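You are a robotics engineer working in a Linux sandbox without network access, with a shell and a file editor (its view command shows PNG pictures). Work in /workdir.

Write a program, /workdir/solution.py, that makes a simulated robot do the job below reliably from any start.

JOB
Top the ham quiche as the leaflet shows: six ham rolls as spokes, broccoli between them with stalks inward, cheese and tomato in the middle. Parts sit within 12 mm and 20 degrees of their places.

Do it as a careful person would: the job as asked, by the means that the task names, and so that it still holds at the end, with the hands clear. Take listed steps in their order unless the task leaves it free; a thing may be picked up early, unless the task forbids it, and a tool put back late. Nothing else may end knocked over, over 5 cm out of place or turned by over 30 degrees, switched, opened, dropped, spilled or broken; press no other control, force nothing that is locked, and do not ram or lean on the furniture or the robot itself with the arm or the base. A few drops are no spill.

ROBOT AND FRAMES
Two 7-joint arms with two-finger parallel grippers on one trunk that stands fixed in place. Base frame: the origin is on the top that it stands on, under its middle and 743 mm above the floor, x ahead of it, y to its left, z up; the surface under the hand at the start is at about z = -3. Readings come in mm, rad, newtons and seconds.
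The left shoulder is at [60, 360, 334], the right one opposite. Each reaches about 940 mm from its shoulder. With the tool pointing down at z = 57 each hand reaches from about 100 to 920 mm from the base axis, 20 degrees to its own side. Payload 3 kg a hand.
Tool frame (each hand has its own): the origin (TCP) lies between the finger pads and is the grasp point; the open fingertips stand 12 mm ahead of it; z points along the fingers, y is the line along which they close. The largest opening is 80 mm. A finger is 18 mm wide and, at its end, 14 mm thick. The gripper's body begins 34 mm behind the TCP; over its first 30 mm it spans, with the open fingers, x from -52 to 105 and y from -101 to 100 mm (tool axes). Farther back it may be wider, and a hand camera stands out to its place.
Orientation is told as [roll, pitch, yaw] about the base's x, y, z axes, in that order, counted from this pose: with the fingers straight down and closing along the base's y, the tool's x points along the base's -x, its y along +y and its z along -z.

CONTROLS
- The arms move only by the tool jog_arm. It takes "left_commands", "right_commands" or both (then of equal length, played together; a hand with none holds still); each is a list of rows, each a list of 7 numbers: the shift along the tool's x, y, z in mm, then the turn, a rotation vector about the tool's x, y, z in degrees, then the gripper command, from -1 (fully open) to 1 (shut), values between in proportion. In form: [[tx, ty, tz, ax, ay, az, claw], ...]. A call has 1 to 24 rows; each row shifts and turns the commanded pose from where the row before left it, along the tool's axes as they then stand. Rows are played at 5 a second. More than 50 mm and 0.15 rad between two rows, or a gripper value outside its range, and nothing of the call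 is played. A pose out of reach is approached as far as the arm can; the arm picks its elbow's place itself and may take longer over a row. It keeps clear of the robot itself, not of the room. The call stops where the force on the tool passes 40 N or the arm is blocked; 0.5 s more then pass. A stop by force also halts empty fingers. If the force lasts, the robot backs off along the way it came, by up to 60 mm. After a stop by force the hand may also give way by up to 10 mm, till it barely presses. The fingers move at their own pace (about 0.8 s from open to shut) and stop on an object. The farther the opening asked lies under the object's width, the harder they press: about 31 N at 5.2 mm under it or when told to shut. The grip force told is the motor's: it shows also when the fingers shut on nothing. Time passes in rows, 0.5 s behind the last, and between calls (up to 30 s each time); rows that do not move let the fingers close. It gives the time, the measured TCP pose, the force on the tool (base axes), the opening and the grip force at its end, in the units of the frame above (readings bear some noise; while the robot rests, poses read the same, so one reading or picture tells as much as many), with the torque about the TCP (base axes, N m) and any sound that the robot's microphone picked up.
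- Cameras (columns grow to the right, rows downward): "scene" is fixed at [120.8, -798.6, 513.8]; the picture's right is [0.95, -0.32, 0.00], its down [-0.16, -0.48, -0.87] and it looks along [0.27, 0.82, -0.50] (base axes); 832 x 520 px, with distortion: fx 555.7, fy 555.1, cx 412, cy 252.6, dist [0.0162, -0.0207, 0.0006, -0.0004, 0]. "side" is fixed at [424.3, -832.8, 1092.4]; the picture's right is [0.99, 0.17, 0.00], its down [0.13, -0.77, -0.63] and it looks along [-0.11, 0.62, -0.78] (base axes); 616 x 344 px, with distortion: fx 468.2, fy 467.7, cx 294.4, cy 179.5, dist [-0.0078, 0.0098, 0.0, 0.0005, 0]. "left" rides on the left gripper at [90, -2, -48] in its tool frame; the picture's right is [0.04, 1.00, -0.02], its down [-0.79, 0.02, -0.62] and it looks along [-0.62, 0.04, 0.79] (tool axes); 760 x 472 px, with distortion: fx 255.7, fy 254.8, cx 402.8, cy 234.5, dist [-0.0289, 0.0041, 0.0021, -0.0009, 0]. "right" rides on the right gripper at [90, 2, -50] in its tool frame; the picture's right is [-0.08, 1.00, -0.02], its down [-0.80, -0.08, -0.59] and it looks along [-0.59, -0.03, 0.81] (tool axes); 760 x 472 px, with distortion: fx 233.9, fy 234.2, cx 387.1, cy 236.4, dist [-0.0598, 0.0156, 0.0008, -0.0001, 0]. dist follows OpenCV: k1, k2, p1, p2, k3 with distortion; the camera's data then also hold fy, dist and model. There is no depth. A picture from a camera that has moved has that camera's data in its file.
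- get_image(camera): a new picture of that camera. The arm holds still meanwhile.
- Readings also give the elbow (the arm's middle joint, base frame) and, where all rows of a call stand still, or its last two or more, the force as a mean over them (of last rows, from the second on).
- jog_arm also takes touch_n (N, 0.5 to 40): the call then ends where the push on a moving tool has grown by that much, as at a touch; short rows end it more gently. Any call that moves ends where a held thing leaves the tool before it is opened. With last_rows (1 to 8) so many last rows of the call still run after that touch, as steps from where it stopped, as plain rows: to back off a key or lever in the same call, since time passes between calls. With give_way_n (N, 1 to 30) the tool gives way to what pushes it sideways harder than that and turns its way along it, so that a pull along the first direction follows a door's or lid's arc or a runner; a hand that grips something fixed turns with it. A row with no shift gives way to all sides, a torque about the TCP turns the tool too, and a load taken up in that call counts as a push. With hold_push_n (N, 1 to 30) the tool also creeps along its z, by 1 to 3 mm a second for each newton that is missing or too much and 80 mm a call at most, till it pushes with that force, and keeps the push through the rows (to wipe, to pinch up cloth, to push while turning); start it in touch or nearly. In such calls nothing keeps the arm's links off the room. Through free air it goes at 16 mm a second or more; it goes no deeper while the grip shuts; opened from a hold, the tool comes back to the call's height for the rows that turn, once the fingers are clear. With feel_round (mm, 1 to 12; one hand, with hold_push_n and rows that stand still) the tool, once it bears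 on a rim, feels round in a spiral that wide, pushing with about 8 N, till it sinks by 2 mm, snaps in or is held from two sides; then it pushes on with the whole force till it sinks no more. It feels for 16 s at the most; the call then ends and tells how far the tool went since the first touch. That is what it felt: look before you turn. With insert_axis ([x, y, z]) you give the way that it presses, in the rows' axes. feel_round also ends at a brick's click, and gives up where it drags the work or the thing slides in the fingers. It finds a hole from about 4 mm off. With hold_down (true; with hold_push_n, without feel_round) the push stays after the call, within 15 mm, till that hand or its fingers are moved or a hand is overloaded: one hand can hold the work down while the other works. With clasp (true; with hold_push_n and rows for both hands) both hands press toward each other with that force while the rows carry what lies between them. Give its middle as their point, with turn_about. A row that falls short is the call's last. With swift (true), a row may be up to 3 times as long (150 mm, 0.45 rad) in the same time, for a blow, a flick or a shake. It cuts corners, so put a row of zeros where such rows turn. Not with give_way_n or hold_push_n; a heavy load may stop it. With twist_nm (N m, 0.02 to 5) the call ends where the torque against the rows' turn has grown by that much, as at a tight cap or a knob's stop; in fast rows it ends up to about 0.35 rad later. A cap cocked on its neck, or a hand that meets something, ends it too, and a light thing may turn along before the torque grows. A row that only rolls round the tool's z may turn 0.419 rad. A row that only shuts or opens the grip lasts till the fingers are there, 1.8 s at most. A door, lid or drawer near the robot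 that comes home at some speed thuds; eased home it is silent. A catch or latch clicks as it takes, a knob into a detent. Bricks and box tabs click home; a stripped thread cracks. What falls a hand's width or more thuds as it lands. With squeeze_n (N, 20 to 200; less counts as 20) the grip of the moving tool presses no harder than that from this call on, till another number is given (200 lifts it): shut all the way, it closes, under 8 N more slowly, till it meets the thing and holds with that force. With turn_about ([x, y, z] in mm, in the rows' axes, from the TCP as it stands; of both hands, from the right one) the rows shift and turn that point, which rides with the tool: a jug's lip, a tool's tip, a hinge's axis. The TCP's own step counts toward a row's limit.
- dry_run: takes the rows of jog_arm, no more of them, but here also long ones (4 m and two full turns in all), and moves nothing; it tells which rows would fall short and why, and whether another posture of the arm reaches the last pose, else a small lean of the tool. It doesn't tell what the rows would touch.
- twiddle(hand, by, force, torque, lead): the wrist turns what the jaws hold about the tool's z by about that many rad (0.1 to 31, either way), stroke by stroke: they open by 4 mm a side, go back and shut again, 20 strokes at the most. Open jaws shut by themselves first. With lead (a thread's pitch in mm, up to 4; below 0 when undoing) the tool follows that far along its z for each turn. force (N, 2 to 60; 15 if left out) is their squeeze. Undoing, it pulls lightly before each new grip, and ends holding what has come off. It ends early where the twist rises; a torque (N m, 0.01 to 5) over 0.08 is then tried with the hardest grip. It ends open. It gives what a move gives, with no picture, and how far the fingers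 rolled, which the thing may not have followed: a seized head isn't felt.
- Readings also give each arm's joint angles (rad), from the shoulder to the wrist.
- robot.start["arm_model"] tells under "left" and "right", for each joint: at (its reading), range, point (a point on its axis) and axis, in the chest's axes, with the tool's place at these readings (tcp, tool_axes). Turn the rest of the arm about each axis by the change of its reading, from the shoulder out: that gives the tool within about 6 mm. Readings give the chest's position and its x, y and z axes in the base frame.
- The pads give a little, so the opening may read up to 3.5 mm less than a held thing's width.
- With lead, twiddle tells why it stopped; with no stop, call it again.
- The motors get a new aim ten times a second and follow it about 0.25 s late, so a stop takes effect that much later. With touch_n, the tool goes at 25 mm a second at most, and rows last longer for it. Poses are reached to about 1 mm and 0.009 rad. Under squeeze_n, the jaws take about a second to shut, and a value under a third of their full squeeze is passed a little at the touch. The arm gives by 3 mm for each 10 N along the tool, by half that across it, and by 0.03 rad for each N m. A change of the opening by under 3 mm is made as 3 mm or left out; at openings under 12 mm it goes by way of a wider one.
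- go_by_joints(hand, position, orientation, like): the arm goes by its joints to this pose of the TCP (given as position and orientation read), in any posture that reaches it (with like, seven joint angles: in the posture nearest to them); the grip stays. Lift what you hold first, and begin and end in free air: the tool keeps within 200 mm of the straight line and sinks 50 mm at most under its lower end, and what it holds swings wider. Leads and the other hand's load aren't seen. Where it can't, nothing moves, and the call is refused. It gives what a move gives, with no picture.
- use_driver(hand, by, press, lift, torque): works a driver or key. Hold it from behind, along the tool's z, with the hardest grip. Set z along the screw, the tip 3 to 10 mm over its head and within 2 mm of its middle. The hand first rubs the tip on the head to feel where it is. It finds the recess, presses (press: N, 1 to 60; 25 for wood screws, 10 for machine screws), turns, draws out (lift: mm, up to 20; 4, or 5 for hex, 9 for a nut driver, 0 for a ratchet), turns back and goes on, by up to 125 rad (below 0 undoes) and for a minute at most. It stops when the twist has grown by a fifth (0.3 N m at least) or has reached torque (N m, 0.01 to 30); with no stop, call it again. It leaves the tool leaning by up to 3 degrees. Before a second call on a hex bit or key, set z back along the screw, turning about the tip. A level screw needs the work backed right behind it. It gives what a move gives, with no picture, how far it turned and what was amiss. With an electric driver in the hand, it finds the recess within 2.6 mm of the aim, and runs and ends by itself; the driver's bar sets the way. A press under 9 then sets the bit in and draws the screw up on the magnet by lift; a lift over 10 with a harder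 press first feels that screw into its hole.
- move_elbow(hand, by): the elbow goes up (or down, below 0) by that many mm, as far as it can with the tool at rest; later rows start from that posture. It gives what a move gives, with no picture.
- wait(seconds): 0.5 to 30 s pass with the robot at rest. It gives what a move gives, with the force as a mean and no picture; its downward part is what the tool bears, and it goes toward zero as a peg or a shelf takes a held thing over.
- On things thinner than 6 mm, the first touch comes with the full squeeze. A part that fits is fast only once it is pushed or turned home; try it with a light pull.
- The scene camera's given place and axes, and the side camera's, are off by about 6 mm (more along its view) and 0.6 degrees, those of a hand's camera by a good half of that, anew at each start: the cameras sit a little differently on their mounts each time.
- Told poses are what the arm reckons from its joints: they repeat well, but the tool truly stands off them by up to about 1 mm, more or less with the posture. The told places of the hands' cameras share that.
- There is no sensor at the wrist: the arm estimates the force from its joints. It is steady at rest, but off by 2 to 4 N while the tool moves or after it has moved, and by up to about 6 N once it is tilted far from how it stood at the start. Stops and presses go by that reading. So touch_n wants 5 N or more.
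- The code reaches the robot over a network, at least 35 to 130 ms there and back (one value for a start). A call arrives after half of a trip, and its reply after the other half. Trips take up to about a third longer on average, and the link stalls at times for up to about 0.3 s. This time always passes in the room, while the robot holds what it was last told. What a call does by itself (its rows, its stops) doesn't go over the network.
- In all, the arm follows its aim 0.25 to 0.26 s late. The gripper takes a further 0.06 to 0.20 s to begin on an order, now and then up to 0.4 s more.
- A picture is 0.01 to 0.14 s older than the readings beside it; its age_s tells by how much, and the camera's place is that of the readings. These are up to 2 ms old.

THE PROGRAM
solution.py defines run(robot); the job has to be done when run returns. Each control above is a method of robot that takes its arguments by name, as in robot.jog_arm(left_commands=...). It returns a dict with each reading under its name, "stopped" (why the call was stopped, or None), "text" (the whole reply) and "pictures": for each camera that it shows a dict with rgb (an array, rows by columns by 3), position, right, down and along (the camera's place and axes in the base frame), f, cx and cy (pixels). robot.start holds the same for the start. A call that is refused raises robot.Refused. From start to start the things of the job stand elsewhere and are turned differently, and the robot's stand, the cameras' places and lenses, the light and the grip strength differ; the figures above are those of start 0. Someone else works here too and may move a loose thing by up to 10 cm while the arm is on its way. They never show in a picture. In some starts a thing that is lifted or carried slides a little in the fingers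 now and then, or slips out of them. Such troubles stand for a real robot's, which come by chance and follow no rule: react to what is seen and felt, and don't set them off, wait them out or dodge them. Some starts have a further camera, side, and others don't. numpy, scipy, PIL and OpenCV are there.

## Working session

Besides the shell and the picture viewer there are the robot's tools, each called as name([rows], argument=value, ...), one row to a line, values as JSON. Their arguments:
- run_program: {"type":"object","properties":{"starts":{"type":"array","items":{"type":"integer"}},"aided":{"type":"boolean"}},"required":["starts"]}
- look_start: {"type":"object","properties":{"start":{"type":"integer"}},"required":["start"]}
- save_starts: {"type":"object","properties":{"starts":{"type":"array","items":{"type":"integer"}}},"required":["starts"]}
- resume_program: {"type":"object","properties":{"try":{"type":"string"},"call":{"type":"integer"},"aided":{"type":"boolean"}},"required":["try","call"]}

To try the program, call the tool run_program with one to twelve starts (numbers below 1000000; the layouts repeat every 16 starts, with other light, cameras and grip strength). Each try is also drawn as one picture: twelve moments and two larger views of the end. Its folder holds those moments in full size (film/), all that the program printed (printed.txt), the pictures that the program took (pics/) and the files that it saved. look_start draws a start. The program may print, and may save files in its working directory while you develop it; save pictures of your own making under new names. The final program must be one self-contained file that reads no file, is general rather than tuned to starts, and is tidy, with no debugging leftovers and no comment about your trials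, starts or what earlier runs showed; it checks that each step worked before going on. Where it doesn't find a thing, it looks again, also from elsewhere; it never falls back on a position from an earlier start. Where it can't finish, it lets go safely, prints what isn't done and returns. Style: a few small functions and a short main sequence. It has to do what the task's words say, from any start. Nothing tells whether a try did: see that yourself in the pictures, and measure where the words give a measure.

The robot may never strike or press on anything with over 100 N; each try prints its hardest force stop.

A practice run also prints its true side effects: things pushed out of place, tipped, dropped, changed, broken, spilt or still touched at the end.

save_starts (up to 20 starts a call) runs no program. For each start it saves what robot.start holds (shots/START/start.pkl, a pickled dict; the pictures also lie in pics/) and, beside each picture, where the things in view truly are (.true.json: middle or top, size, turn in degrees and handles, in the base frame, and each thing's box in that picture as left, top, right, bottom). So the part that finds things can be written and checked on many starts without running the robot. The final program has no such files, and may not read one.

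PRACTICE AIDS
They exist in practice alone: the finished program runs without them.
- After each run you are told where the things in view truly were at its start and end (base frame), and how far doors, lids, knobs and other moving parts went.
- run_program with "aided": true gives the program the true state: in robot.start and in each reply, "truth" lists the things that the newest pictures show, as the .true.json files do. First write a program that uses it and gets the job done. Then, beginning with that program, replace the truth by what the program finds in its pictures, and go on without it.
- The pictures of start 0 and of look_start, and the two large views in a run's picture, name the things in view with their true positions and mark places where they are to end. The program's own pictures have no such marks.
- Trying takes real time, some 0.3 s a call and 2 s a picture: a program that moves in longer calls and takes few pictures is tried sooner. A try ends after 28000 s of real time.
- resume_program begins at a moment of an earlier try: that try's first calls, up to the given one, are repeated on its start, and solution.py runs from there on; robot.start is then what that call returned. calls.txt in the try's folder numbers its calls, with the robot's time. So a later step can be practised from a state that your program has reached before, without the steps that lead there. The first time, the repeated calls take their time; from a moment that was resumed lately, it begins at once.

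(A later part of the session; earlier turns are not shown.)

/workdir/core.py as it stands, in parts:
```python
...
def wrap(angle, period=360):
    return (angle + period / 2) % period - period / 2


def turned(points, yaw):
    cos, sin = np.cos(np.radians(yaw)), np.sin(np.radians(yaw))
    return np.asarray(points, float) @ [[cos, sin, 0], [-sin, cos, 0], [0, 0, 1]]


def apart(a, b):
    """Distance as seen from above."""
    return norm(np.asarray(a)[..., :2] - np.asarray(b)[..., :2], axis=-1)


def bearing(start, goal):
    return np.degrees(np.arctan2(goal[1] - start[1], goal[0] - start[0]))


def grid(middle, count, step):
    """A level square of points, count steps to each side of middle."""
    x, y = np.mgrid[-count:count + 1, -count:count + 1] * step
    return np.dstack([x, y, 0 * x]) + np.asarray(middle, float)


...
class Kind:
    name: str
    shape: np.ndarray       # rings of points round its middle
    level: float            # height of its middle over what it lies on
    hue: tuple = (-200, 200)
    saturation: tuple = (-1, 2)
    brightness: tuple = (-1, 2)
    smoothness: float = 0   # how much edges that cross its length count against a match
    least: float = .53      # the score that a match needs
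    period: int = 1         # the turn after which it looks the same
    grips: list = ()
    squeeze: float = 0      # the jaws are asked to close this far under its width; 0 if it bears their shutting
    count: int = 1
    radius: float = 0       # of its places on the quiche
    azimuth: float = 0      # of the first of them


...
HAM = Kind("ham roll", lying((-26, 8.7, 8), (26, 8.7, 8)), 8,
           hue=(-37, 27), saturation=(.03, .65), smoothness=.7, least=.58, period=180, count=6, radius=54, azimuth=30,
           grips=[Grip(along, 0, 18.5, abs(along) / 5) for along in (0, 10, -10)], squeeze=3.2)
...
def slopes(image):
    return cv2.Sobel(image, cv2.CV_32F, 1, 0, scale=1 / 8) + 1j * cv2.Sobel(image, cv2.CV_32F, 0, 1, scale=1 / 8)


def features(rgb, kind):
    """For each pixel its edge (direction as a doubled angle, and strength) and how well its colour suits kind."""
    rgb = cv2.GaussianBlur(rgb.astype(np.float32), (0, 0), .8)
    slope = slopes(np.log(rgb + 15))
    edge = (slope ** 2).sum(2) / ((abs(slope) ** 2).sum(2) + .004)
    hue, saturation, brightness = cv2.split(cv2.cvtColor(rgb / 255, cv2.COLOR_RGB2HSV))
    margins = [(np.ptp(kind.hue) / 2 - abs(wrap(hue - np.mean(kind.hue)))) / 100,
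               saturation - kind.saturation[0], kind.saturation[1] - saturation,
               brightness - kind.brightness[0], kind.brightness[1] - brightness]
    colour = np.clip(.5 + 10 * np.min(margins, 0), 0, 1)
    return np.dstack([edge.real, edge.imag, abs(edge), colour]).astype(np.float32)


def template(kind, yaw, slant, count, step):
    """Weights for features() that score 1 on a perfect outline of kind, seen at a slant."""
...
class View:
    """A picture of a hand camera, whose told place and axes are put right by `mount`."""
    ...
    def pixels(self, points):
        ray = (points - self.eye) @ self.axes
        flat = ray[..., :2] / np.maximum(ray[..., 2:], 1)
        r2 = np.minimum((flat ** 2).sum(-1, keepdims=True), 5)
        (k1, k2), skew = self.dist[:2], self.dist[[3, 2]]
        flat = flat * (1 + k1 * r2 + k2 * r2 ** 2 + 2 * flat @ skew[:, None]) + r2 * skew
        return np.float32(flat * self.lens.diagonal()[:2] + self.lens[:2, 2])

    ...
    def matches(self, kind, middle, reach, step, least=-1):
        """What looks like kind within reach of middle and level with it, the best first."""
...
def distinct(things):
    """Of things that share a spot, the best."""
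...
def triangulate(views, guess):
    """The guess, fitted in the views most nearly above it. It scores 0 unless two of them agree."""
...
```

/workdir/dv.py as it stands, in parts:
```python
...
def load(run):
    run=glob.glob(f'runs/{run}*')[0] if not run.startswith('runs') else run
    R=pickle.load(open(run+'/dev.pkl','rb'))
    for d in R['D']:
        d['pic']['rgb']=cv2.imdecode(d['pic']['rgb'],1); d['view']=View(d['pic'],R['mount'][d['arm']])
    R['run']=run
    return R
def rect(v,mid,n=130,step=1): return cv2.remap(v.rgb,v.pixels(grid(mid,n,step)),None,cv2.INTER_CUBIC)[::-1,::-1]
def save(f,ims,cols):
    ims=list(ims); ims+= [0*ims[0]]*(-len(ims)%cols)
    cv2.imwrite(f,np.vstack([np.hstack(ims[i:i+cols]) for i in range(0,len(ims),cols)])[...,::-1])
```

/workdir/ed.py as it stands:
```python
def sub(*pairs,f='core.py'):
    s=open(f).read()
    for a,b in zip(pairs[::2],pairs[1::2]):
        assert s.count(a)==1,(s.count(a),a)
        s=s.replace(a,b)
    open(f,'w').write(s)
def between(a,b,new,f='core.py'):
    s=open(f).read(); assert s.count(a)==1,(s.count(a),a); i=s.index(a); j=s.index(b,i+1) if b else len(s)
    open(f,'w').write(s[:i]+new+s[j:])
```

```bash
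cd /workdir; cat lg.sh; grep -v -e '  low' -e straight runs/041_start211/log.txt | cut -c1-330 | sed -n '22,75p'
```

```text
#!/bin/bash
# lg.sh run : short log
grep "^ *[0-9]\|Error\|File" runs/$1/log.txt | grep -v "^ *[0-9]* *low\|  grip \|laid\|loose\|straight" | sed -E 's/stopped in (row [0-9]+) \(.*\): the force on the tool/\1/; s/\.0\b//g; s/, /,/g' | cut -c1-${2:-170}; grep laid runs/$1/log.txt | tail -1 | sed -E 's/\([0-9.]*\)//g'
  347 MOVE call 218 left b[246.5,72.9,2.5]4(0.76) (5.5, 0) (180.0, 0.0, 5.0, -6.0) room 4.0 -> [324.0, -50.0, 38.0, 300.0, 0.0] room 3.1
  365   grip 0.0 24.8 20.6
  387 laid [361.6, -114.8] c0:-0.3,-0.7,0(0.82) b300:5.4,-0.4,1(0.76) b0:4.1,-0.4,0(0.74) b60:4.4,0.2,0(0.73) b240:3.3,0.3,-1(0.72) b120:1.9,-1.8,-3(0.70)
  387 SLIDE call 235 p[263.5,140.5,14.0]0(0.68) 0 goals []
  387 slid False
  387 plan left b[189.1,167.3,2.5]287(0.62) 1 targets risk inf True 2 dry 0s 
  387 MOVE call 237 left b[189.1,167.3,2.5]287(0.62) (5.5, 10) (0.0, 20.0, 2.5, 6.0) room 1.5 -> [287.0, -116.0, 44.0, 190.0, 20.0] room 4.1
  401   grip 0.0 24.6 18.5
  426 laid [361.2, -114.8] c0:-0.2,-0.8,0(0.79) b300:5.3,-0.2,1(0.77) b60:4.3,0.2,0(0.75) b180:8.0,6.3,-8(0.74) b120:1.8,-2.0,-4(0.72) b0:4.1,-0.5,-0(0.72) b240:3.4,0.3,-0(0.69)
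  438 plan right b[293.7,-121.1,25.0]172(0.74) 1 targets risk 14 True 2 dry 0s 
  438 MOVE call 258 right b[293.7,-121.1,25.0]172(0.74) (5.5, 10) (180.0, 0.0, 5.0, 6.0) room 5.9 -> [299.0, -114.0, 35.0, 370.0, 0.0] room 7.2
  449   grip 0.0 24.6 20.4
  466 laid [361.3, -114.8] c0:-0.1,-0.4,0(0.89) b300:5.2,-0.1,2(0.74) b60:4.5,0.2,-0(0.72) b0:4.1,-0.1,-0(0.72) b180:3.2,-0.0,-0(0.71) b240:3.1,0.3,-1(0.71) b120:2.3,-2.2,-4(0.69)
  466 laid [361.3, -114.9] c0:-0.1,-0.4,0(0.89) b300:5.2,-0.1,2(0.74) b60:4.5,0.2,-0(0.73) b0:4.1,-0.2,-1(0.71) b180:3.2,-0.0,-0(0.71) b240:3.0,0.2,-1(0.71) b120:2.3,-2.1,-4(0.68)
  480 MOVE call 279 left h[319.9,-361.5,8.0]21(0.83) (0, 0) (180.0, 0.0, 5.0, 0.0) room 7.9 -> [361.0, -171.0, 47.0, 630.0, 0.0] room 6.7
  493   grip 15.3 17.6 9.2
  513 laid [361.4, -115.2] c0:-0.4,-0.9,0(0.83) b300:5.4,-0.1,1(0.75) b180:3.2,0.2,-1(0.74) b60:4.6,0.3,0(0.73) b240:3.4,0.3,-1(0.72) b0:4.3,-0.3,-0(0.72) b120:2.1,-1.8,-4(0.69) h270:5.7,-0.2,0(0.51)
  524 MOVE call 300 right h[343.1,-397.6,8.0]34(0.81) (0, 0) (0.0, 10.0, 5.0, -3.0) room 12.7 -> [407.0, -89.0, 48.0, 30.0, 10.0] room 7.6
  534   grip 15.3 17.6 7.7
  552 laid [361.5, -114.8] c0:-0.2,-0.7,0(0.91) b300:5.2,-0.2,2(0.74) b60:4.5,0.0,-1(0.72) b180:3.1,-0.1,-0(0.72) b240:3.2,0.3,-1(0.70) b120:2.1,-1.9,-4(0.69) b0:4.1,-0.3,0(0.69) h270:4.8,-0.4,0(0.57) h30:2.8,-0.3,-0(0.48)
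  552 MOVE call 317 right h[341.5,-453.9,8.0]24(0.83) (0, 0) (0.0, 0.0, 5.0, 0.0) room 30.0 -> [313.0, -143.0, 47.0, 390.0, 0.0] room 6.9
  566   grip 15.3 17.6 8.6
  583 laid [361.4, -114.8] c0:-0.3,-0.7,0(0.91) b300:5.3,-0.2,2(0.74) b180:3.0,-0.0,-1(0.72) b60:4.7,0.1,0(0.70) b240:3.2,0.4,-1(0.69) b0:4.1,-0.3,-0(0.69) b120:2.0,-1.8,-3(0.68) h270:4.6,-0.4,-0(0.56) h210:5.1,0.2,-0(0.54) h30:2.5,0.4,1(0.47)
  583 MOVE call 334 right h[429.7,-309.0,8.0]168(0.86) (0, 0) (180.0, 0.0, 5.0, 0.0) room 13.8 -> [313.0, -87.0, 47.0, 510.0, 0.0] room 6.6
  595   grip 15.3 17.6 9.8
  620 laid [361.4, -114.8] c0:-0.1,-0.7,0(0.92) b300:5.3,-0.2,1(0.72) b240:3.4,0.2,-1(0.70) b180:3.0,0.2,-1(0.70) b60:4.2,0.1,-0(0.69) b0:4.1,-0.3,-0(0.69) b120:2.0,-1.9,-4(0.67) h270:4.8,-0.3,-0(0.54) h210:5.1,0.4,-0(0.51) h30:2.4,0.1,1(0.46) h150:3.5,-2.6,0(0.35)
  620 MOVE call 353 right h[439.0,-367.4,8.0]20(0.85) (0, 0) (0.0, 0.0, 5.0, 0.0) room 7.1 -> [410.0, -143.0, 47.0, 510.0, 0.0] room 6.9
  633   grip 15.3 17.6 8.4
  658 laid [361.2, -114.9] c0:-0.0,-0.7,0(0.93) b300:5.4,-0.1,1(0.74) b180:3.0,0.1,-1(0.73) b60:4.4,0.0,0(0.70) b240:3.1,0.4,-1(0.69) b0:4.2,-0.0,0(0.69) b120:2.1,-1.9,-3(0.68) h270:4.8,-0.2,-0(0.57) h210:5.0,0.3,-0(0.55) h30:2.8,0.1,1(0.49)
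  665 MOVE call 374 right h[450.1,-427.4,8.0]109(0.85) (0, 0) (0.0, 0.0, 5.0, 0.0) room 30.0 -> [410.0, -143.0, 47.0, 510.0, 0.0] room 7.3
  677   grip 15.3 17.6 6.3
  688 TROUBLE in jog stopped in row 14 (right hand): the force on the tool changed by as mu 
  699 laid [361.4, -115.0] c0:-0.0,-0.6,0(0.93) b300:5.4,-0.1,2(0.74) b60:4.5,0.1,0(0.72) b180:3.2,0.0,-1(0.70) b240:3.0,0.4,-2(0.70) b120:2.0,-2.0,-3(0.68) b0:4.5,-0.1,-1(0.67) h330:11.8,-0.3,0(0.60) h270:4.7,-0.1,0(0.57) h210:5.1,0.1,0(0.56) h30:2.9,0.1,0(0.49)
  699 SLIDE call 390 B[400.5,-425.3,-5.0]108(0.74) 0 goals []
  699 slid False
  706 plan right h[418.3,-148.2,24.5]150(0.60) 3 targets risk inf True 2 dry 0s 
  706 MOVE call 394 right h[418.3,-148.2,24.5]150(0.60) (-10, 0) (0.0, 0.0, 5.0, 0.0) room -0.3 -> [419.0, -148.0, 47.0, 510.0, 0.0] room 7.2
  714 TROUBLE in pick the ham roll is not where it was 
  746 loose -1 q[361.4,-115.0,12.5]0(0.69) B[400.1,-425.5,-5.0]108(0.89) t[231.8,-375.2,-1.5]0(0.82)
  769 laid [361.4, -114.7] c0:-0.0,-0.5,0(0.91) b300:5.5,-0.1,1(0.74) b180:3.2,-0.1,-1(0.73) b0:4.5,-0.2,-1(0.70) b60:4.9,0.3,0(0.70) b120:2.3,-2.0,-4(0.69) b240:3.1,0.4,-1(0.67) h330:12.1,-0.4,-0(0.56) h270:4.7,-0.1,-0(0.54) h210:5.3,0.3,-0(0.53) h30:2.8,0.2,0(0.50)
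  769 SLIDE call 439 B[400.1,-425.5,-5.0]108(0.89) 0 goals []
  769 slid False
  769 plan right h[418.4,-148.1,24.5]150(0.56) 3 targets risk inf True 2 dry 0s 
  769 MOVE call 441 right h[418.4,-148.1,24.5]150(0.56) (0, 0) (180.0, 0.0, 5.0, 0.0) room -0.6 -> [410.0, -143.0, 47.0, 510.0, 0.0] room 7.2
  775 TROUBLE in pick the ham roll is not where it was 
  804 loose -1 q[361.4,-114.7,12.5]0(0.69) B[399.9,-425.7,-5.0]108(0.89) t[231.9,-375.0,-1.5]0(0.82)
  831 laid [361.3, -114.9] c0:-0.0,-0.5,0(0.91) b300:5.4,-0.2,1(0.73) b180:3.0,0.1,-2(0.70) b240:3.2,0.3,-1(0.69) b120:2.0,-2.0,-3(0.69) b60:4.5,-0.1,-0(0.69) b0:4.4,0.0,-0(0.68) h330:11.7,-0.3,-0(0.56) h270:4.7,-0.2,-0(0.55) h210:5.1,0.3,-0(0.54) h30:2.7,0.2,1(0.49)
  831 SLIDE call 484 B[399.9,-425.7,-5.0]108(0.89) 0 goals []
  831 slid False
  831 plan right h[418.1,-148.0,24.5]150(0.56) 3 targets risk inf True 2 dry 0s 
  831 MOVE call 486 right h[418.1,-148.0,24.5]150(0.56) (-10, 0) (0.0, 30.0, 5.0, 0.0) room 0.8 -> [361.0, -69.0, 50.0, 90.0, 30.0] room 8.7
  841 TROUBLE in pick the ham roll is not where it was 
  873 loose -1 q[361.3,-114.9,12.5]0(0.69) B[400.1,-425.6,-5.0]108(0.89) t[232.1,-375.2,-1.5]0(0.82)
  899 laid [361.5, -114.6] c0:-0.0,-0.7,0(0.93) b300:5.6,-0.2,2(0.73) b180:3.1,0.1,-1(0.72) b60:4.5,0.4,0(0.69) b240:3.2,0.4,-2(0.69) b0:4.3,-0.2,-0(0.69) b120:2.1,-2.0,-3(0.68) h270:4.9,-0.3,0(0.58) h330:11.9,-0.6,-0(0.56) h210:5.1,0.3,0(0.55) h30:2.7,-0.2,-0(0.49)
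```

```bash
cd /workdir && grep -e MOVE -e grip -e TROUBLE -e plan -e SLIDE -e '  low' runs/041_start216/log.txt | cut -c1-200 | head -34; cat dv.py
```

```text
  125 plan right c[340.0,-515.8,13.0]0(0.86) 1 targets risk 14 True 2 dry 1s 
  125 MOVE call 123 right c[340.0,-515.8,13.0]0(0.86) (0, 30) (0.0, -15.0, 2.5, 0.0) room 2.6 -> [341.0, -104.0, 46.0, 90.0, -15.0] room 5.5
  170   low [341.7, -513.9, 23.5, 30.0, -15.0] err [-0.7, -0.4, 0.1] F [-0.7, -0.1, 1.4] w 47.0 0.0 J [-0.1, 0.3, -0.2, 2.7, 1.8, 0.3, -2.6]
  171   grip 39.0 40.9 10.6
  182   low [340.8, -103.6, 46.5, 90.0, -15.0] err [0.7, 0.7, 0.6] F [0.9, 1.4, 3.3] w 40.9 10.8 J [0.0, 0.4, 0.8, 2.7, 1.0, -0.1, -1.8]
  203 MOVE call 144 left b[280.0,240.3,11.5]295(0.74) (5.5, 0) (0.0, 20.0, 2.5, 0.0) room 9.0 -> [307.0, -164.0, 44.0, 240.0, 20.0] room 6.1
  212   low [282.5, 235.9, 20.4, 295.2, 20.0] err [0.9, 0.7, -0.1] F [0.6, 0.0, 1.2] w 36.0 0.1 J [0.5, 0.2, 0.0, 2.9, -0.6, 0.4, -0.0]
  213   grip 0.0 24.4 17.7
  225   low [306.8, -163.8, 43.9, 240.0, 20.0] err [-0.3, 0.8, -0.1] F [0.6, -0.2, 0.7] w 23.5 17.1 J [1.1, 0.7, 0.1, 1.9, -0.4, 0.9, -0.6]
  236 MOVE call 162 left b[273.7,195.1,11.5]203(0.65) (5.5, 0) (180.0, 20.0, 2.5, 0.0) room 18.1 -> [409.0, -104.0, 44.0, 180.0, 20.0] room 4.1
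  247   low [268.6, 193.0, 20.4, 385.3, 20.0] err [0.1, -0.8, -0.4] F [0.9, -0.4, 1.6] w 40.6 0.1 J [1.1, 0.2, -0.4, 2.8, 1.1, 0.4, 0.1]
  249   grip 0.0 24.4 17.4
  265   low [409.4, -103.9, 43.9, 180.0, 20.0] err [0.6, -0.0, -0.1] F [-0.3, 0.6, 0.6] w 24.4 17.7 J [1.1, 0.6, -0.2, 2.2, -0.7, 0.3, -1.5]
  277 SLIDE call 179 p[302.7,195.6,23.0]0(0.66) 0 goals []
  277 plan left b[319.5,271.1,11.5]317(0.81) 4 targets risk inf True 2 dry 0s 
  277 MOVE call 181 left b[319.5,271.1,11.5]317(0.81) (8, -30) (0.0, 30.0, 2.5, 0.0) room 2.6 -> [376.0, -166.0, 56.0, 270.0, 30.0] room 3.8
  293   low [325.6, 265.5, 20.9, 286.5, 30.0] err [0.3, -0.2, 0.7] F [1.0, 0.3, 2.2] w 30.7 0.0 J [0.9, 0.3, -0.4, 2.8, -0.5, 0.5, -0.3]
  294   grip 0.0 22.3 16.8
  306   low [376.4, -165.9, 56.4, 270.0, 30.0] err [-0.3, -0.5, -0.3] F [-0.3, -0.7, 0.0] w 22.0 17.9 J [1.3, 0.9, -0.3, 1.5, -0.0, 1.3, -0.5]
  316 SLIDE call 197 p[302.7,195.6,23.0]0(0.66) 0 goals []
  316 plan left b[336.7,125.7,11.5]260(0.69) 3 targets risk inf True 2 dry 0s 
  316 MOVE call 199 left b[336.7,125.7,11.5]260(0.69) (-12, 0) (0.0, 0.0, 2.5, -3.0) room 7.5 -> [293.0, -104.0, 42.0, 180.0, 0.0] room 11.9
  330   low [339.0, 140.5, 18.1, 260.8, 0.0] err [-0.6, -0.7, 0.1] F [-0.8, -0.6, 0.2] w 16.5 0.0 J [0.9, 0.3, -0.1, 2.8, 0.6, 0.0, -1.5]
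  331   grip 0.0 6.7 20.6
  343   low [292.7, -104.3, 41.6, 180.0, 0.0] err [0.2, -1.1, 0.0] F [0.8, -1.6, 1.4] w 6.7 21.1 J [1.3, 0.5, -0.1, 2.3, 0.2, 0.4, -2.2]
  355 SLIDE call 215 p[302.7,195.6,23.0]0(0.66) 54 goals [[344.2, 184.5, 23.0]]
  370   low [376.1, 176.0, 26.0, -15.0, 0.0] err [0.7, -0.2, -0.2] F [-0.5, -0.9, 0.3] w 24.4 0.0 J [0.6, 0.3, -0.0, 2.8, 0.2, 0.1, 0.1]
  438 plan right b[164.6,245.5,7.5]67(0.71) 2 targets risk 14 False 1 dry 0s short: row 8, 9 (row 8: the arm would meet the robot's body; short b
  438 plan right b[164.6,245.5,7.5]67(0.71) 155 targets risk 14 True 5 dry 1s 
  438 MOVE call 266 right b[164.6,245.5,7.5]67(0.71) (0, 90) (0.0, -15.0, 2.5, 0.0) room 5.4 -> [313.0, 152.0, 21.0, 210.0, -15.0] room 18.4
  453   low [165.1, 245.9, 16.0, 161.3, -15.0] err [0.1, -0.0, 0.0] F [-2.4, -0.9, 0.4] w 44.1 0.1 J [0.8, 0.8, 0.5, 1.9, -0.2, 0.5, -1.4]
  455   grip 0.0 35.4 18.0
  466   low [312.7, 152.0, 21.0, 210.0, -15.0] err [-0.7, 0.2, 0.8] F [-0.7, -2.4, 1.1] w 35.4 17.7 J [0.5, 0.8, 0.6, 1.9, -0.4, 0.8, -2.4]
  539 MOVE call 322 left b[313.0,152.6,11.5]120(0.74) (5.5, 0) (180.0, 0.0, 2.5, 0.0) room 19.3 -> [375.0, -44.0, 42.0, 240.0, 0.0] room 5.1
import pickle,cv2,numpy as np,sys,glob
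import core as C
from core import *
np.set_printoptions(precision=1,suppress=True,linewidth=200)
KN={'goat cheese round':CHEESE,'ham roll':HAM,'broccoli floret':FLORET,'cherry tomato half':TOMATO,'ham quiche':QUICHE}
def load(run):
    run=glob.glob(f'runs/{run}*')[0] if not run.startswith('runs') else run
    R=pickle.load(open(run+'/dev.pkl','rb'))
    for d in R['D']:
        d['pic']['rgb']=cv2.imdecode(d['pic']['rgb'],1); d['view']=View(d['pic'],R['mount'][d['arm']])
    R['run']=run
    return R
def rect(v,mid,n=130,step=1): return cv2.remap(v.rgb,v.pixels(grid(mid,n,step)),None,cv2.INTER_CUBIC)[::-1,::-1]
def save(f,ims,cols):
    ims=list(ims); ims+= [0*ims[0]]*(-len(ims)%cols)
    cv2.imwrite(f,np.vstack([np.hstack(ims[i:i+cols]) for i in range(0,len(ims),cols)])[...,::-1])
```

```bash
cd /workdir && cat > /tmp/a.py <<'EOF'
import sys; sys.path.insert(0,'/workdir')
from dv import *
R=load('041_start211')
ims=[]
for d in R['D']:
    if d['tag']=='inspect' and 600<d['clock']<700:
        ims.append(rect(d['view'],[361,-115,R['table']+34.5],240,.5))
save('a.png',ims,3)
EOF
python3 /tmp/a.py; grep -e MOVE -e grip -e TROUBLE runs/041_start216/log.txt | cut -c1-150 | sed -n '13,18p'; cat gr.py
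```

```text
  539 MOVE call 322 left b[313.0,152.6,11.5]120(0.74) (5.5, 0) (180.0, 0.0, 2.5, 0.0) room 19.3 -> [375.0, -44.0, 42.0, 240.0, 0.0] room 5.1
  549   grip 0.0 25.2 18.0
  667 MOVE call 391 left b[313.3,62.6,7.5]137(0.73) (5.5, -10) (180.0, 0.0, 2.5, 6.0) room 4.5 -> [309.0, -50.0, 42.0, 290.0, 0.0] room 6.2
  678   grip 0.0 24.9 17.4
  695 MOVE call 409 left h[315.9,-305.4,17.0]35(0.89) (0, 0) (180.0, 0.0, 5.0, 0.0) room 14.6 -> [341.0, -48.0, 56.0, 270.0, 0.0] room 6.1
  712   grip 15.3 17.4 11.3
import re,glob,pickle,sys,numpy as np
from core import *
rows=[]
for run in sorted(sum((glob.glob(f'runs/{a}*') for a in sys.argv[2:]),[])):
    R=pickle.load(open(run+'/dev.pkl','rb')); L=open(run+'/log.txt').read().split('\n')
    for i,l in enumerate(L):
        m=re.match(r' *(\d+) MOVE call (\d+) (\w+) '+sys.argv[1]+r'\[.*?\) (\(.*?\)) (\(.*?\))',l)
        if not m: continue
        low=None;out=None
        for k in L[i+1:i+6]:
            if ' low ' in k and low is None: low=np.array(eval(re.search(r'low (\[.*?\])',k)[1])); low[:3]+=eval(re.search(r'err (\[.*?\])',k)[1]); t=float(k.split()[0])
            elif ' grip ' in k: out=' '.join(k.split()[3:]); break
            elif 'TROUBLE in pick' in k: out='FAIL'; break
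        if low is None: continue
        d=[d for d in R['D'] if d['clock']<=t and d['truth']][-1]
        T=[x for x in d['truth'] if {'b':'broc','t':'cher','c':'goat'}[sys.argv[1]] in x['name']]
        if not T: continue
        x=min(T,key=lambda x:apart(x['centre'],low))
        if apart(x['centre'],low)>30: continue
        c=np.array(x['centre'])+turned([9*(sys.argv[1]=='b'),0,0],x['yaw']); q=(c-low[:3])@axes(low)
        rows.append((abs(low[4]),f"{run[5:].replace('_start',':')} {m[2]} {m[4].replace(' ','')}{m[5].replace(' ','')} turn {wrap(low[3]-x['yaw'],180):.0f} xyz {q[0]:.1f} {q[1]:.1f} {q[2]:.1f} {out}",m[4],out))
for p,s,g,o in sorted(rows,key=lambda r:r[:2]):
    if (p>=20 or sys.argv[1]!='b' or o=='FAIL' or '8.5' in g) and '-12' not in g: print(s)
```

View /workdir/a.png

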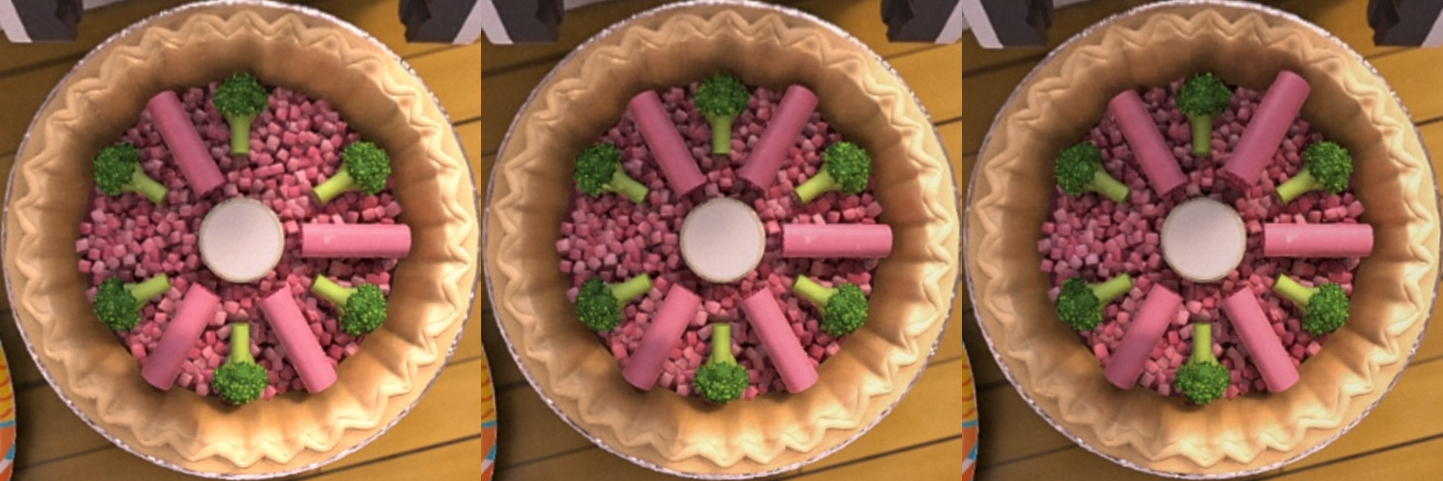

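```bash
cd /workdir && cat > hamset.py <<'EOF'
from dv import *
import re
out=[]
for run in sorted(glob.glob('runs/0[234]*')):
    try: R=pickle.load(open(run+'/dev.pkl','rb'))
    except Exception: continue
    L=[(float(l.split()[0]),l) for l in open(run+'/log.txt') if ' laid [' in l]
    if len(L)<10: continue
    last=None;n=0
    for d in R['D']:
        if d['tag']!='inspect': continue
        t,l=min(L,key=lambda e:abs(e[0]-d['clock']))
        if abs(t-d['clock'])>1.5 or (last and d['clock']-last<8): continue
        last=d['clock']; n+=1
        out.append(dict(run=run[5:],clock=d['clock'],pic=d['pic'],mount=R['mount'][d['arm']],mid=eval(re.search(r'laid (\[.*?\])',l)[1]),table=R['table'],line=l,truth=d['truth'],arm=d['arm']))
    print(run[5:],n,end='; ')
pickle.dump(out,open('insp.pkl','wb')); print(len(out))
EOF
python3 hamset.py; ls -la insp.pkl; cat > /tmp/a.py <<'EOF'
import sys; sys.path.insert(0,'/workdir')
from dv import *
S=pickle.load(open('insp.pkl','rb'))
last={}
for d in S: last[d['run'],d['arm']]=d
for (run,arm),d in last.items():
    v=View(dict(d['pic'],rgb=cv2.imdecode(d['pic']['rgb'],1)),d['mount']); o=[]
    for az in range(30,360,60):
        if f'h{az}:' in d['line']:
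            p=turned(np.array([[x,y,0] for x in range(40,75,3) for y in (-4,0,4)]),az)+[*d['mid'],d['table']+38]
            c=cv2.remap(v.rgb,v.pixels(p[None]),None,cv2.INTER_LINEAR).astype(np.float32).mean(1,keepdims=True)
            h=cv2.cvtColor(c/255,cv2.COLOR_RGB2HSV)[0,0]; o.append([wrap(h[0]),h[1]*100,h[2]*100])
    if o: print(run,arm[0],np.min(o,0).round(),np.max(o,0).round())
EOF
python3 /tmp/a.py | paste - -
```

```text
021_start1 26; 021_start11 34; 021_start12 21; 021_start2 28; 021_start3 29; 021_start9 29; 024_start0 20; 024_start10 19; 024_start13 10; 024_start14 17; 024_start15 18; 024_start27 22; 024_start4 10; 024_start6 16; 024_start7 18; 024_start8 23; 037_start10 18; 037_start13 17; 037_start4 10; 037_start7 18; 037_start8 12; 039_start11 18; 039_start4 11; 039_start5 29; 039_start8 20; 040_start4 19; 040_start5 18; 041_start208 21; 041_start209 18; 041_start210 18; 041_start211 33; 041_start212 18; 041_start213 19; 041_start214 16; 041_start215 19; 041_start216 18; 041_start217 16; 041_start218 18; 041_start219 19; 763
-rw-r--r-- 1 agent agent 152949145 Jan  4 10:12 insp.pkl
021_start1 r [-8. 29. 72.] [ -3.  41. 100.]	021_start1 l [-3. 31. 69.] [ 5. 40. 99.]
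021_start11 r [ 2. 30. 79.] [ 5. 34. 87.]	021_start11 l [ 1. 30. 61.] [ 7. 37. 72.]
021_start12 r [ 4. 33. 86.] [ 6. 43. 98.]	021_start12 l [ 1. 29. 92.] [ 1. 29. 92.]
021_start2 r [-17.  33.  83.] [-15.  43.  97.]	021_start2 l [-32.  30.  80.] [-27.  39.  92.]
021_start3 r [-8. 38. 80.] [-6. 41. 89.]	021_start3 l [-5. 36. 76.] [-3. 40. 85.]
021_start9 r [-7. 34. 75.] [-5. 36. 80.]	021_start9 l [-10.  37.  79.] [-7. 40. 84.]
024_start0 r [ 7. 42. 58.] [ 9. 48. 66.]	024_start10 r [-22.  28.  72.] [-17.  38.  83.]
024_start10 l [-20.  19.  96.] [-20.  19.  96.]	024_start14 r [-4. 29. 54.] [ 1. 36. 66.]
024_start14 l [ 7. 21. 51.] [ 9. 31. 61.]	024_start15 r [-15.  32.  59.] [-12.  37.  74.]
024_start27 r [-11.  35.  74.] [-10.  38.  80.]	024_start27 l [-5. 44. 63.] [-5. 44. 63.]
024_start6 r [ 8. 32. 68.] [10. 38. 81.]	024_start6 l [13. 34. 78.] [15. 36. 88.]
024_start7 r [-1. 18. 80.] [  4.  37. 100.]	024_start7 l [-2. 17. 78.] [ 4. 34. 98.]
024_start8 r [-32.  21.  92.] [-23.  30.  96.]	024_start8 l [-2. 30. 92.] [ 1. 34. 99.]
037_start10 r [-22.  30.  64.] [-18.  38.  75.]	037_start10 l [-24.  23.  83.] [-17.  34.  91.]
037_start13 r [ 7. 33. 59.] [ 9. 36. 71.]	037_start13 l [ 6. 36. 74.] [ 7. 38. 77.]
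037_start7 r [-0. 18. 85.] [  3.  37. 100.]	037_start7 l [-2. 20. 74.] [ 3. 34. 93.]
039_start11 r [ 2. 31. 69.] [ 5. 36. 77.]	039_start11 l [ 5. 32. 75.] [ 5. 32. 75.]
039_start8 r [-42.  17.  84.] [-22.  30.  89.]	039_start8 l [-2. 25. 90.] [ 1. 33. 99.]
040_start4 r [ 9. 42. 86.] [11. 48. 93.]	040_start4 l [ 3. 38. 95.] [ 5. 48. 96.]
040_start5 r [-18.  29.  69.] [-14.  34.  89.]	040_start5 l [-18.  22.  64.] [-13.  30.  87.]
041_start208 r [-13.  36.  66.] [-11.  40.  77.]	041_start208 l [-14.  37.  74.] [-13.  38.  79.]
041_start209 r [-1. 39. 61.] [ 0. 41. 70.]	041_start209 l [ 7. 43. 56.] [ 8. 45. 58.]
041_start210 r [ 0. 33. 70.] [ 3. 37. 77.]	041_start210 l [-0. 32. 71.] [ 2. 36. 79.]
041_start211 r [-14.  44.  66.] [-11.  50.  89.]	041_start211 l [-16.  29.  77.] [-16.  29.  77.]
041_start212 r [-1. 26. 85.] [ 0. 35. 93.]	041_start212 l [ 2. 27. 80.] [ 2. 31. 84.]
041_start213 r [-16.  32.  62.] [-12.  38.  77.]	041_start213 l [-10.  36.  59.] [-8. 41. 76.]
041_start214 r [-8. 36. 68.] [-4. 41. 76.]	041_start214 l [-3. 36. 70.] [-0. 41. 80.]
041_start215 r [-22.  38.  66.] [-19.  44.  76.]	041_start215 l [-17.  34.  68.] [-14.  41.  77.]
041_start216 r [ 2. 33. 67.] [ 6. 39. 79.]	041_start216 l [ 3. 30. 71.] [ 6. 36. 85.]
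041_start217 r [-13.  30.  67.] [-8. 36. 79.]	041_start217 l [-14.  33.  68.] [-13.  38.  82.]
041_start218 r [-0. 27. 84.] [ 3. 37. 98.]	041_start218 l [-2. 25. 77.] [ 2. 36. 96.]
041_start219 r [-2. 37. 77.] [-1. 40. 86.]	041_start219 l [ 1. 36. 65.] [ 1. 36. 65.]
```

```bash
cd /workdir && cat > ham2.py <<'EOF'
from dv import *
from multiprocessing import Pool
cv2.setNumThreads(1)
S=pickle.load(open('insp.pkl','rb'))
def f(i):
    d=S[i]; v=View(dict(d['pic'],rgb=cv2.imdecode(d['pic']['rgb'],1)),d['mount']); mid=np.array([*d['mid'],d['table']+34.5])
    return cv2.remap(v.rgb,v.pixels(grid(mid,145,1)),None,cv2.INTER_LINEAR), v.slant(mid)
with Pool(2) as p: O=p.map(f,range(len(S)))
pickle.dump([dict(run=d['run'],clock=d['clock'],line=d['line'],im=o[0],slant=o[1]) for d,o in zip(S,O)],open('insp_r.pkl','wb'))
EOF
python3 ham2.py; cat > ham3.py <<'EOF'
from dv import *
from multiprocessing import Pool
cv2.setNumThreads(1)
S=pickle.load(open('insp_r.pkl','rb'))
class V(View):
    def __init__(s,d): s.d=d
    def slant(s,p): return s.d['slant']
    def features(s,points,kind): return C.features(cv2.remap(s.d['im'],np.float32(points[...,1::-1]+145),None,cv2.INTER_LINEAR),kind)
def f(i):
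    d=S[i]; out=[]
    for g in V(d).matches(HAM,[0,0,0],95,1,0):
        r=apart(g.at,[0,0]); az=round((bearing([0,0],g.at)-30)/60)%6*60+30
        ok=apart(g.at,turned([57,0,0],az))<9 and abs(wrap(g.yaw-az,180))<9
        if r<105: out.append((i,g.score,r,ok,f'h{az}:' in d['line'],*g.at[:2],g.yaw))
    return out
def main():
    with Pool(2) as p: O=np.array(sum(p.map(f,range(0,len(S))),[]),float)
    np.save('ham.npy',O); b=np.arange(.1,.9,.04); print(np.round(b*100).astype(int))
    for n,m in [('listed',(O[:,3]>0)&(O[:,4]>0)),('at place, unlisted',(O[:,3]>0)&(O[:,4]==0)),('other<78',(O[:,3]==0)&(O[:,2]<78)),('other>78',(O[:,3]==0)&(O[:,2]>78))]: print(n,np.histogram(O[m,1],b)[0])
    return O
if __name__=='__main__': main()
EOF
time python3 ham3.py
```

```text
[10 14 18 22 26 30 34 38 42 46 50 54 58 62 66 70 74 78 82 86]
listed [  0   0   0   0   0   0   6  30  55 140 253 357 299  54   7   1   0   0   0]
at place, unlisted [21  1  0  0  0  3 17  1  0  0  0  0  0  0  0  0  0  0  0]
other<78 [3493 2950  615   59    0    0    0    0    0    2   17    0    0    0    0    0    0    0    0]
other>78 [687 714 575 591 509 389 242  73  33   5   0   0   0   0   0   0   0   0   0]
real	1m26.718s
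user	2m50.136s
sys	0m0.219s
```

```bash
cd /workdir && cat > /tmp/a.py <<'EOF'
import sys; sys.path.insert(0,'/workdir')
from dv import *
S=pickle.load(open('insp_r.pkl','rb'))
G=grid([0,0,0],145,1); res={}
for d in S:
    rgb=cv2.GaussianBlur(d['im'].astype(np.float32),(0,0),.8); s=slopes(np.log(rgb+15))
    a=ndimage.gaussian_filter((s**2).sum(2),1.5); b=ndimage.gaussian_filter((abs(s)**2).sum(2),1.5); m=np.sqrt(np.maximum(b-abs(a),0))
    for az in range(30,360,60):
        q=turned(G,-az); mask=(abs(q[...,0]-58)<20)&(abs(q[...,1])<5)
        res.setdefault(d['run'],[[],[]])[f'h{az}:' in d['line']].append(np.percentile(m[mask],[20,50,80]))
for r,(e,h) in res.items():
    if h: print(r[:3]+r[9:],(np.median(h,0)*1000).round().astype(int),(np.percentile(e,25,axis=0)*1000).round().astype(int))
EOF
python3 /tmp/a.py | paste - - -
```

```text
0211 [10 12 17] [128 162 207]	02111 [ 7 10 13] [104 134 163]	02112 [ 6  9 17] [108 138 174]
0212 [ 8 10 16] [108 136 171]	0213 [ 8 10 17] [ 88 111 137]	0219 [ 8 11 15] [102 137 180]
0240 [11 15 20] [105 147 205]	02410 [ 6  8 22] [135 177 221]	02414 [ 8 11 17] [119 154 204]
02415 [ 6  9 15] [125 157 195]	02427 [ 6  8 16] [104 133 164]	0246 [ 7  9 13] [103 129 164]
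0247 [ 4  8 15] [123 158 197]	0248 [ 7  9 17] [113 144 200]	03710 [ 5  8 19] [135 178 220]
03713 [ 7  9 15] [103 136 173]	0377 [ 5  9 17] [119 156 196]	03911 [ 7  9 14] [102 129 157]
0398 [ 7  9 22] [113 145 194]	0404 [ 8 11 15] [132 169 211]	0405 [ 6  8 14] [118 151 187]
041208 [ 6  9 14] [121 165 231]	041209 [ 9 11 14] [104 131 163]	041210 [ 7 10 14] [108 139 176]
041211 [ 7 10 15] [ 95 125 172]	041212 [ 7 10 17] [107 142 177]	041213 [ 9 11 16] [118 153 193]
041214 [ 7 10 17] [100 130 169]	041215 [ 7 10 15] [104 134 164]	041216 [ 5  8 17] [107 136 174]
041217 [ 6  8 15] [107 145 190]	041218 [ 8 11 18] [112 151 189]	041219 [ 6  7 14] [138 167 206]
```

```bash
cd /workdir && cat > /tmp/e.py <<'EOF'
import sys; sys.path.insert(0,'/workdir')
from ed import *
sub('''    least: float = .53 ''','''    roughness: float = 9    # the most speckle that its surface shows
    least: float = .53 ''',
'''    edge = (slope ** 2).sum(2) / ((abs(slope) ** 2).sum(2) + .004)
''','''    edge, strength = (slope ** 2).sum(2), (abs(slope) ** 2).sum(2)
    speckle = np.sqrt(abs(ndimage.gaussian_filter(strength, 1.2) - abs(ndimage.gaussian_filter(edge, 1.2))))
    edge /= strength + .004
''','''abs(wrap(hue - np.mean(kind.hue)))) / 100,
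''','''abs(wrap(hue - np.mean(kind.hue)))) / 100, kind.roughness - speckle,
''')
EOF
python3 /tmp/e.py; cat > /tmp/a.py <<'EOF'
import sys; sys.path.insert(0,'/workdir')
import ham3
from ham3 import *
ham3.S=ham3.S[::2]
for sm,ro in (.7,.06),(0,.06):
    HAM.smoothness,HAM.roughness,HAM.hue=sm,ro,(-50,27); print(sm,ro); main()
EOF
time python3 /tmp/a.py
```

```text
0.7 0.06
[10 14 18 22 26 30 34 38 42 46 50 54 58 62 66 70 74 78 82 86]
listed [  0   0   0   0   0   0   0   1   0   2  23  35  89 140 179 129  11   0   0]
at place, unlisted [0 0 0 0 0 0 0 8 2 0 0 0 0 0 0 0 0 0 0]
other<78 [34 73 38  1  0  0  0  0  0  0  0  0  3  6  0  0  0  0  0]
other>78 [690 446 369 257 278 264 176 115  55  16   0   0   0   0   0   0   0   0   0]
0 0.06
[10 14 18 22 26 30 34 38 42 46 50 54 58 62 66 70 74 78 82 86]
listed [  0   0   0   0   0   0   0   0   0   1  18  22  77 127 159 168  37   0   0]
at place, unlisted [ 9 35  2  0  0  0  0  0  0 10  0  0  0  0  0  0  0  0  0]
other<78 [ 433 2831  526   46   38   91   11    0    0    0    0    0    1    8    0    0    0    0    0]
other>78 [294 977 591 431 292 235 335 241 151  77  38   2   0   0   0   0   0   0   0]
real	1m29.257s
user	2m54.675s
sys	0m0.911s
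```

```bash
cd /workdir && cat > /tmp/a.py <<'EOF'
import sys; sys.path.insert(0,'/workdir')
import ham3
from ham3 import *
HAM.smoothness,HAM.roughness,HAM.hue=.7,.06,(-50,27)
ims=[]
for run,t in ('041_start211',658),('024_start14',2000):
    d=min((d for d in S if d['run']==run),key=lambda d:abs(d['clock']-t))
    F=C.features(d['im'],HAM)
    g=lambda a:np.uint8(np.dstack([a]*3)*255)
    hsv=cv2.cvtColor(d['im'].astype(np.float32)/255,cv2.COLOR_RGB2HSV)
    ims+=[cv2.resize(x[35:-35,35:-35][::-1,::-1],None,fx=1.6,fy=1.6) for x in (d['im'],g(F[...,3]),g(F[...,2]),g(hsv[...,1]))]
    for p in V(d).matches(HAM,[0,0,0],95,1,.3):
        if apart(p.at,[0,0])>78: continue
        T=template(HAM,p.yaw,d['slant'],38,1); i,j=np.round(p.at[:2]+145).astype(int); c=(T*F[i-38:i+39,j-38:j+39]).sum((0,1))
        T0=template(replace(HAM,smoothness=0),p.yaw,d['slant'],38,1); c0=(T0*F[i-38:i+39,j-38:j+39]).sum((0,1))
        print(run,round(bearing([0,0],p.at)),'%.2f edge %.2f grain %.2f colour %.2f'%(p.score,c0[:2].sum(),c[:3].sum()-c0[:2].sum(),c[3]),hsv[i,j]*[1,100,100])
save('a.png',ims,4)
EOF
python3 /tmp/a.py
```

```text
041_start211 -150 0.64 edge 0.31 grain -0.01 colour 0.35 [349.3  45.7  91.8]
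041_start211 -90 0.64 edge 0.34 grain -0.02 colour 0.32 [349.4  46.6  91. ]
041_start211 30 0.60 edge 0.29 grain -0.02 colour 0.34 [345.7  50.3  68.6]
041_start211 -29 0.44 edge 0.17 grain -0.01 colour 0.30 [346.5  50.3  72.5]
041_start211 148 0.42 edge 0.16 grain -0.05 colour 0.30 [346.8  51.   76.9]
024_start14 91 0.75 edge 0.41 grain -0.02 colour 0.36 [357.6  31.1  63.1]
024_start14 -89 0.73 edge 0.40 grain -0.02 colour 0.34 [ 0.  33.3 62.4]
024_start14 150 0.67 edge 0.34 grain -0.01 colour 0.35 [355.2  33.1  59.2]
024_start14 -152 0.66 edge 0.34 grain -0.02 colour 0.34 [357.6  32.2  59.6]
024_start14 29 0.66 edge 0.35 grain -0.02 colour 0.34 [ 0.  34.7 56.5]
024_start14 -29 0.65 edge 0.34 grain -0.01 colour 0.34 [357.6  35.   54.9]
```

View /workdir/a.png

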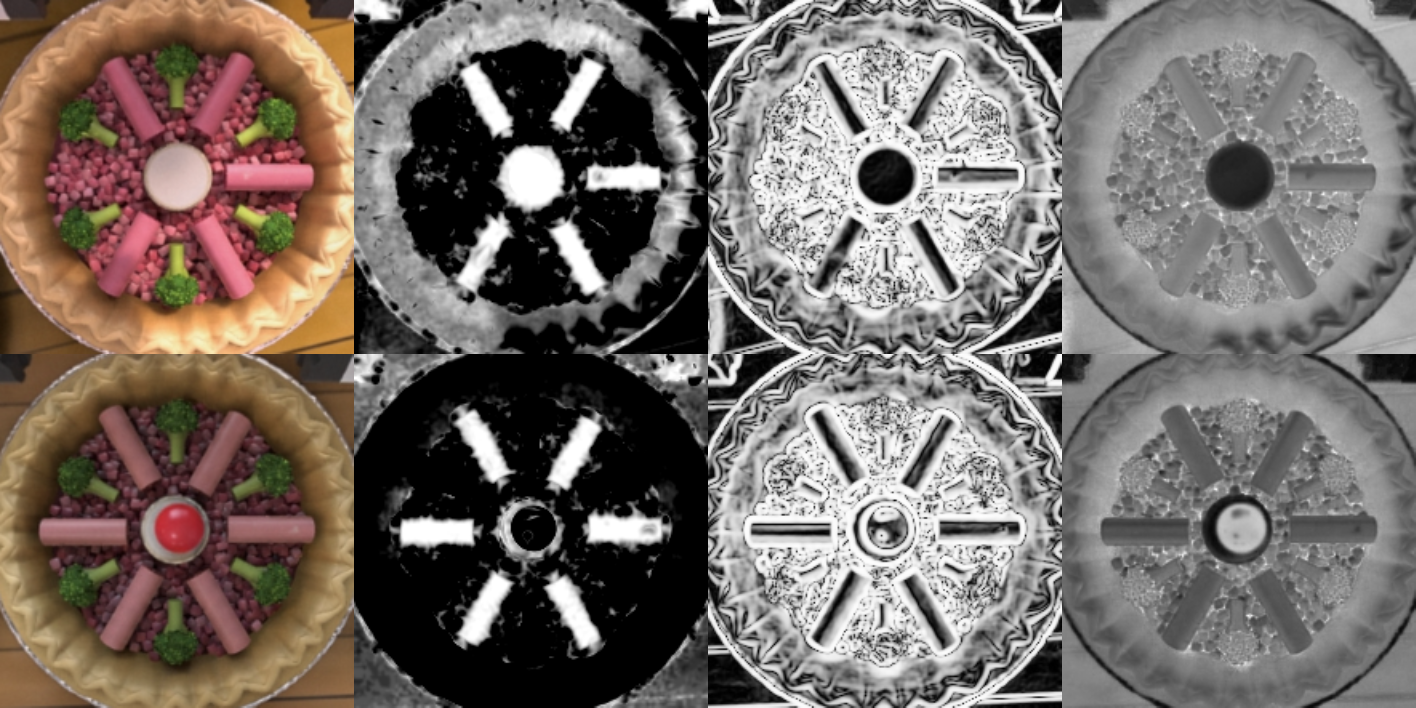

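```bash
cd /workdir && cat > /tmp/a.py <<'EOF'
import sys; sys.path.insert(0,'/workdir')
import ham3
from ham3 import *
ham3.S=ham3.S[1::2]
for sm,ro in (.7,.075),:
    HAM.smoothness,HAM.roughness,HAM.hue=sm,ro,(-50,27); print(sm,ro); main()
EOF
python3 /tmp/a.py; cat > ham4.py <<'EOF'
from dv import *
from multiprocessing import Pool
cv2.setNumThreads(1)
def f(run):
    R=pickle.load(open(run+'/dev.pkl','rb')); o=run[5:]
    views=[View(dict(d['pic'],rgb=cv2.imdecode(d['pic']['rgb'],1)),R['mount']['right']) for d in R['D'][:45] if d['tag']=='survey' and d['arm']=='right']
    s=R['snaps'][min(R['snaps'])]; mid=[a for n,a,_,_ in s['dishes'] if n=='quiche'][0]
    for ro,hue in (9,-37),(.075,-50):
        HAM.roughness,HAM.hue=ro,(hue,27)
        G=distinct(g for v in views for g in v.matches(HAM,[*v.eye[:2],R['table']+13],300,2,.4) if apart(g.at,mid)>105 and -g.at[1]>-30)[:16]
        T=[triangulate(views,g) for g in G]; k=np.argsort([-t.score*(apart(R['tall'],t.at)>40).all() for t in T])
        o+=' | rank %d guess %.2f true %.2f false %.2f'%(k[:6].max(),G[k[:6].max()].score,T[k[5]].score,T[k[6]].score if len(k)>6 else 0)
    return o
with Pool(2) as p: print('\n'.join(p.map(f,sorted(glob.glob('runs/041*')+glob.glob('runs/039*')+glob.glob('runs/024_start1*')),1)))
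EOF
python3 ham4.py
```

```text
0.7 0.075
[10 14 18 22 26 30 34 38 42 46 50 54 58 62 66 70 74 78 82 86]
listed [  0   0   0   0   0   0   0   0   1   1  14  17  63 129 173 163  35   0   0]
at place, unlisted [ 0  0  0  0  0  0  0  0 10  0  1  0  0  0  0  0  0  0  0]
other<78 [40 52 66  1  0  0  0  0  0  0  0  0  2  5  0  0  0  0  0]
other>78 [675 444 366 242 266 273 183 119  44  19   3   0   0   0   0   0   0   0   0]
024_start10 | rank 5 guess 0.78 true 0.73 false 0.00 | rank 5 guess 0.74 true 0.73 false 0.00
024_start13 | rank 5 guess 0.84 true 0.88 false 0.00 | rank 5 guess 0.75 true 0.85 false 0.00
024_start14 | rank 5 guess 0.84 true 0.81 false 0.00 | rank 5 guess 0.75 true 0.80 false 0.00
024_start15 | rank 5 guess 0.85 true 0.86 false 0.59 | rank 5 guess 0.76 true 0.83 false 0.59
039_start11 | rank 5 guess 0.85 true 0.86 false 0.00 | rank 5 guess 0.75 true 0.83 false 0.00
039_start4 | rank 5 guess 0.83 true 0.84 false 0.00 | rank 5 guess 0.73 true 0.80 false 0.00
039_start5 | rank 8 guess 0.87 true 0.84 false 0.80 | rank 6 guess 0.79 true 0.83 false 0.81
039_start8 | rank 5 guess 0.61 true 0.65 false 0.00 | rank 5 guess 0.61 true 0.66 false 0.00
041_start208 | rank 5 guess 0.86 true 0.83 false 0.50 | rank 5 guess 0.76 true 0.79 false 0.52
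041_start209 | rank 5 guess 0.85 true 0.86 false 0.00 | rank 5 guess 0.75 true 0.83 false 0.00
041_start210 | rank 5 guess 0.86 true 0.87 false 0.00 | rank 5 guess 0.77 true 0.83 false 0.00
041_start211 | rank 5 guess 0.85 true 0.81 false 0.00 | rank 5 guess 0.75 true 0.77 false 0.00
041_start212 | rank 5 guess 0.84 true 0.86 false 0.00 | rank 5 guess 0.74 true 0.81 false 0.00
041_start213 | rank 9 guess 0.86 true 0.83 false 0.83 | rank 10 guess 0.76 true 0.81 false 0.81
041_start214 | rank 5 guess 0.85 true 0.84 false 0.00 | rank 5 guess 0.75 true 0.82 false 0.00
041_start215 | rank 5 guess 0.85 true 0.81 false 0.57 | rank 5 guess 0.76 true 0.79 false 0.57
041_start216 | rank 5 guess 0.82 true 0.87 false 0.00 | rank 5 guess 0.73 true 0.83 false 0.00
041_start217 | rank 5 guess 0.85 true 0.86 false 0.51 | rank 5 guess 0.75 true 0.83 false 0.51
041_start218 | rank 5 guess 0.84 true 0.85 false 0.00 | rank 5 guess 0.75 true 0.82 false 0.00
041_start219 | rank 5 guess 0.86 true 0.85 false 0.00 | rank 5 guess 0.76 true 0.82 false 0.00
```

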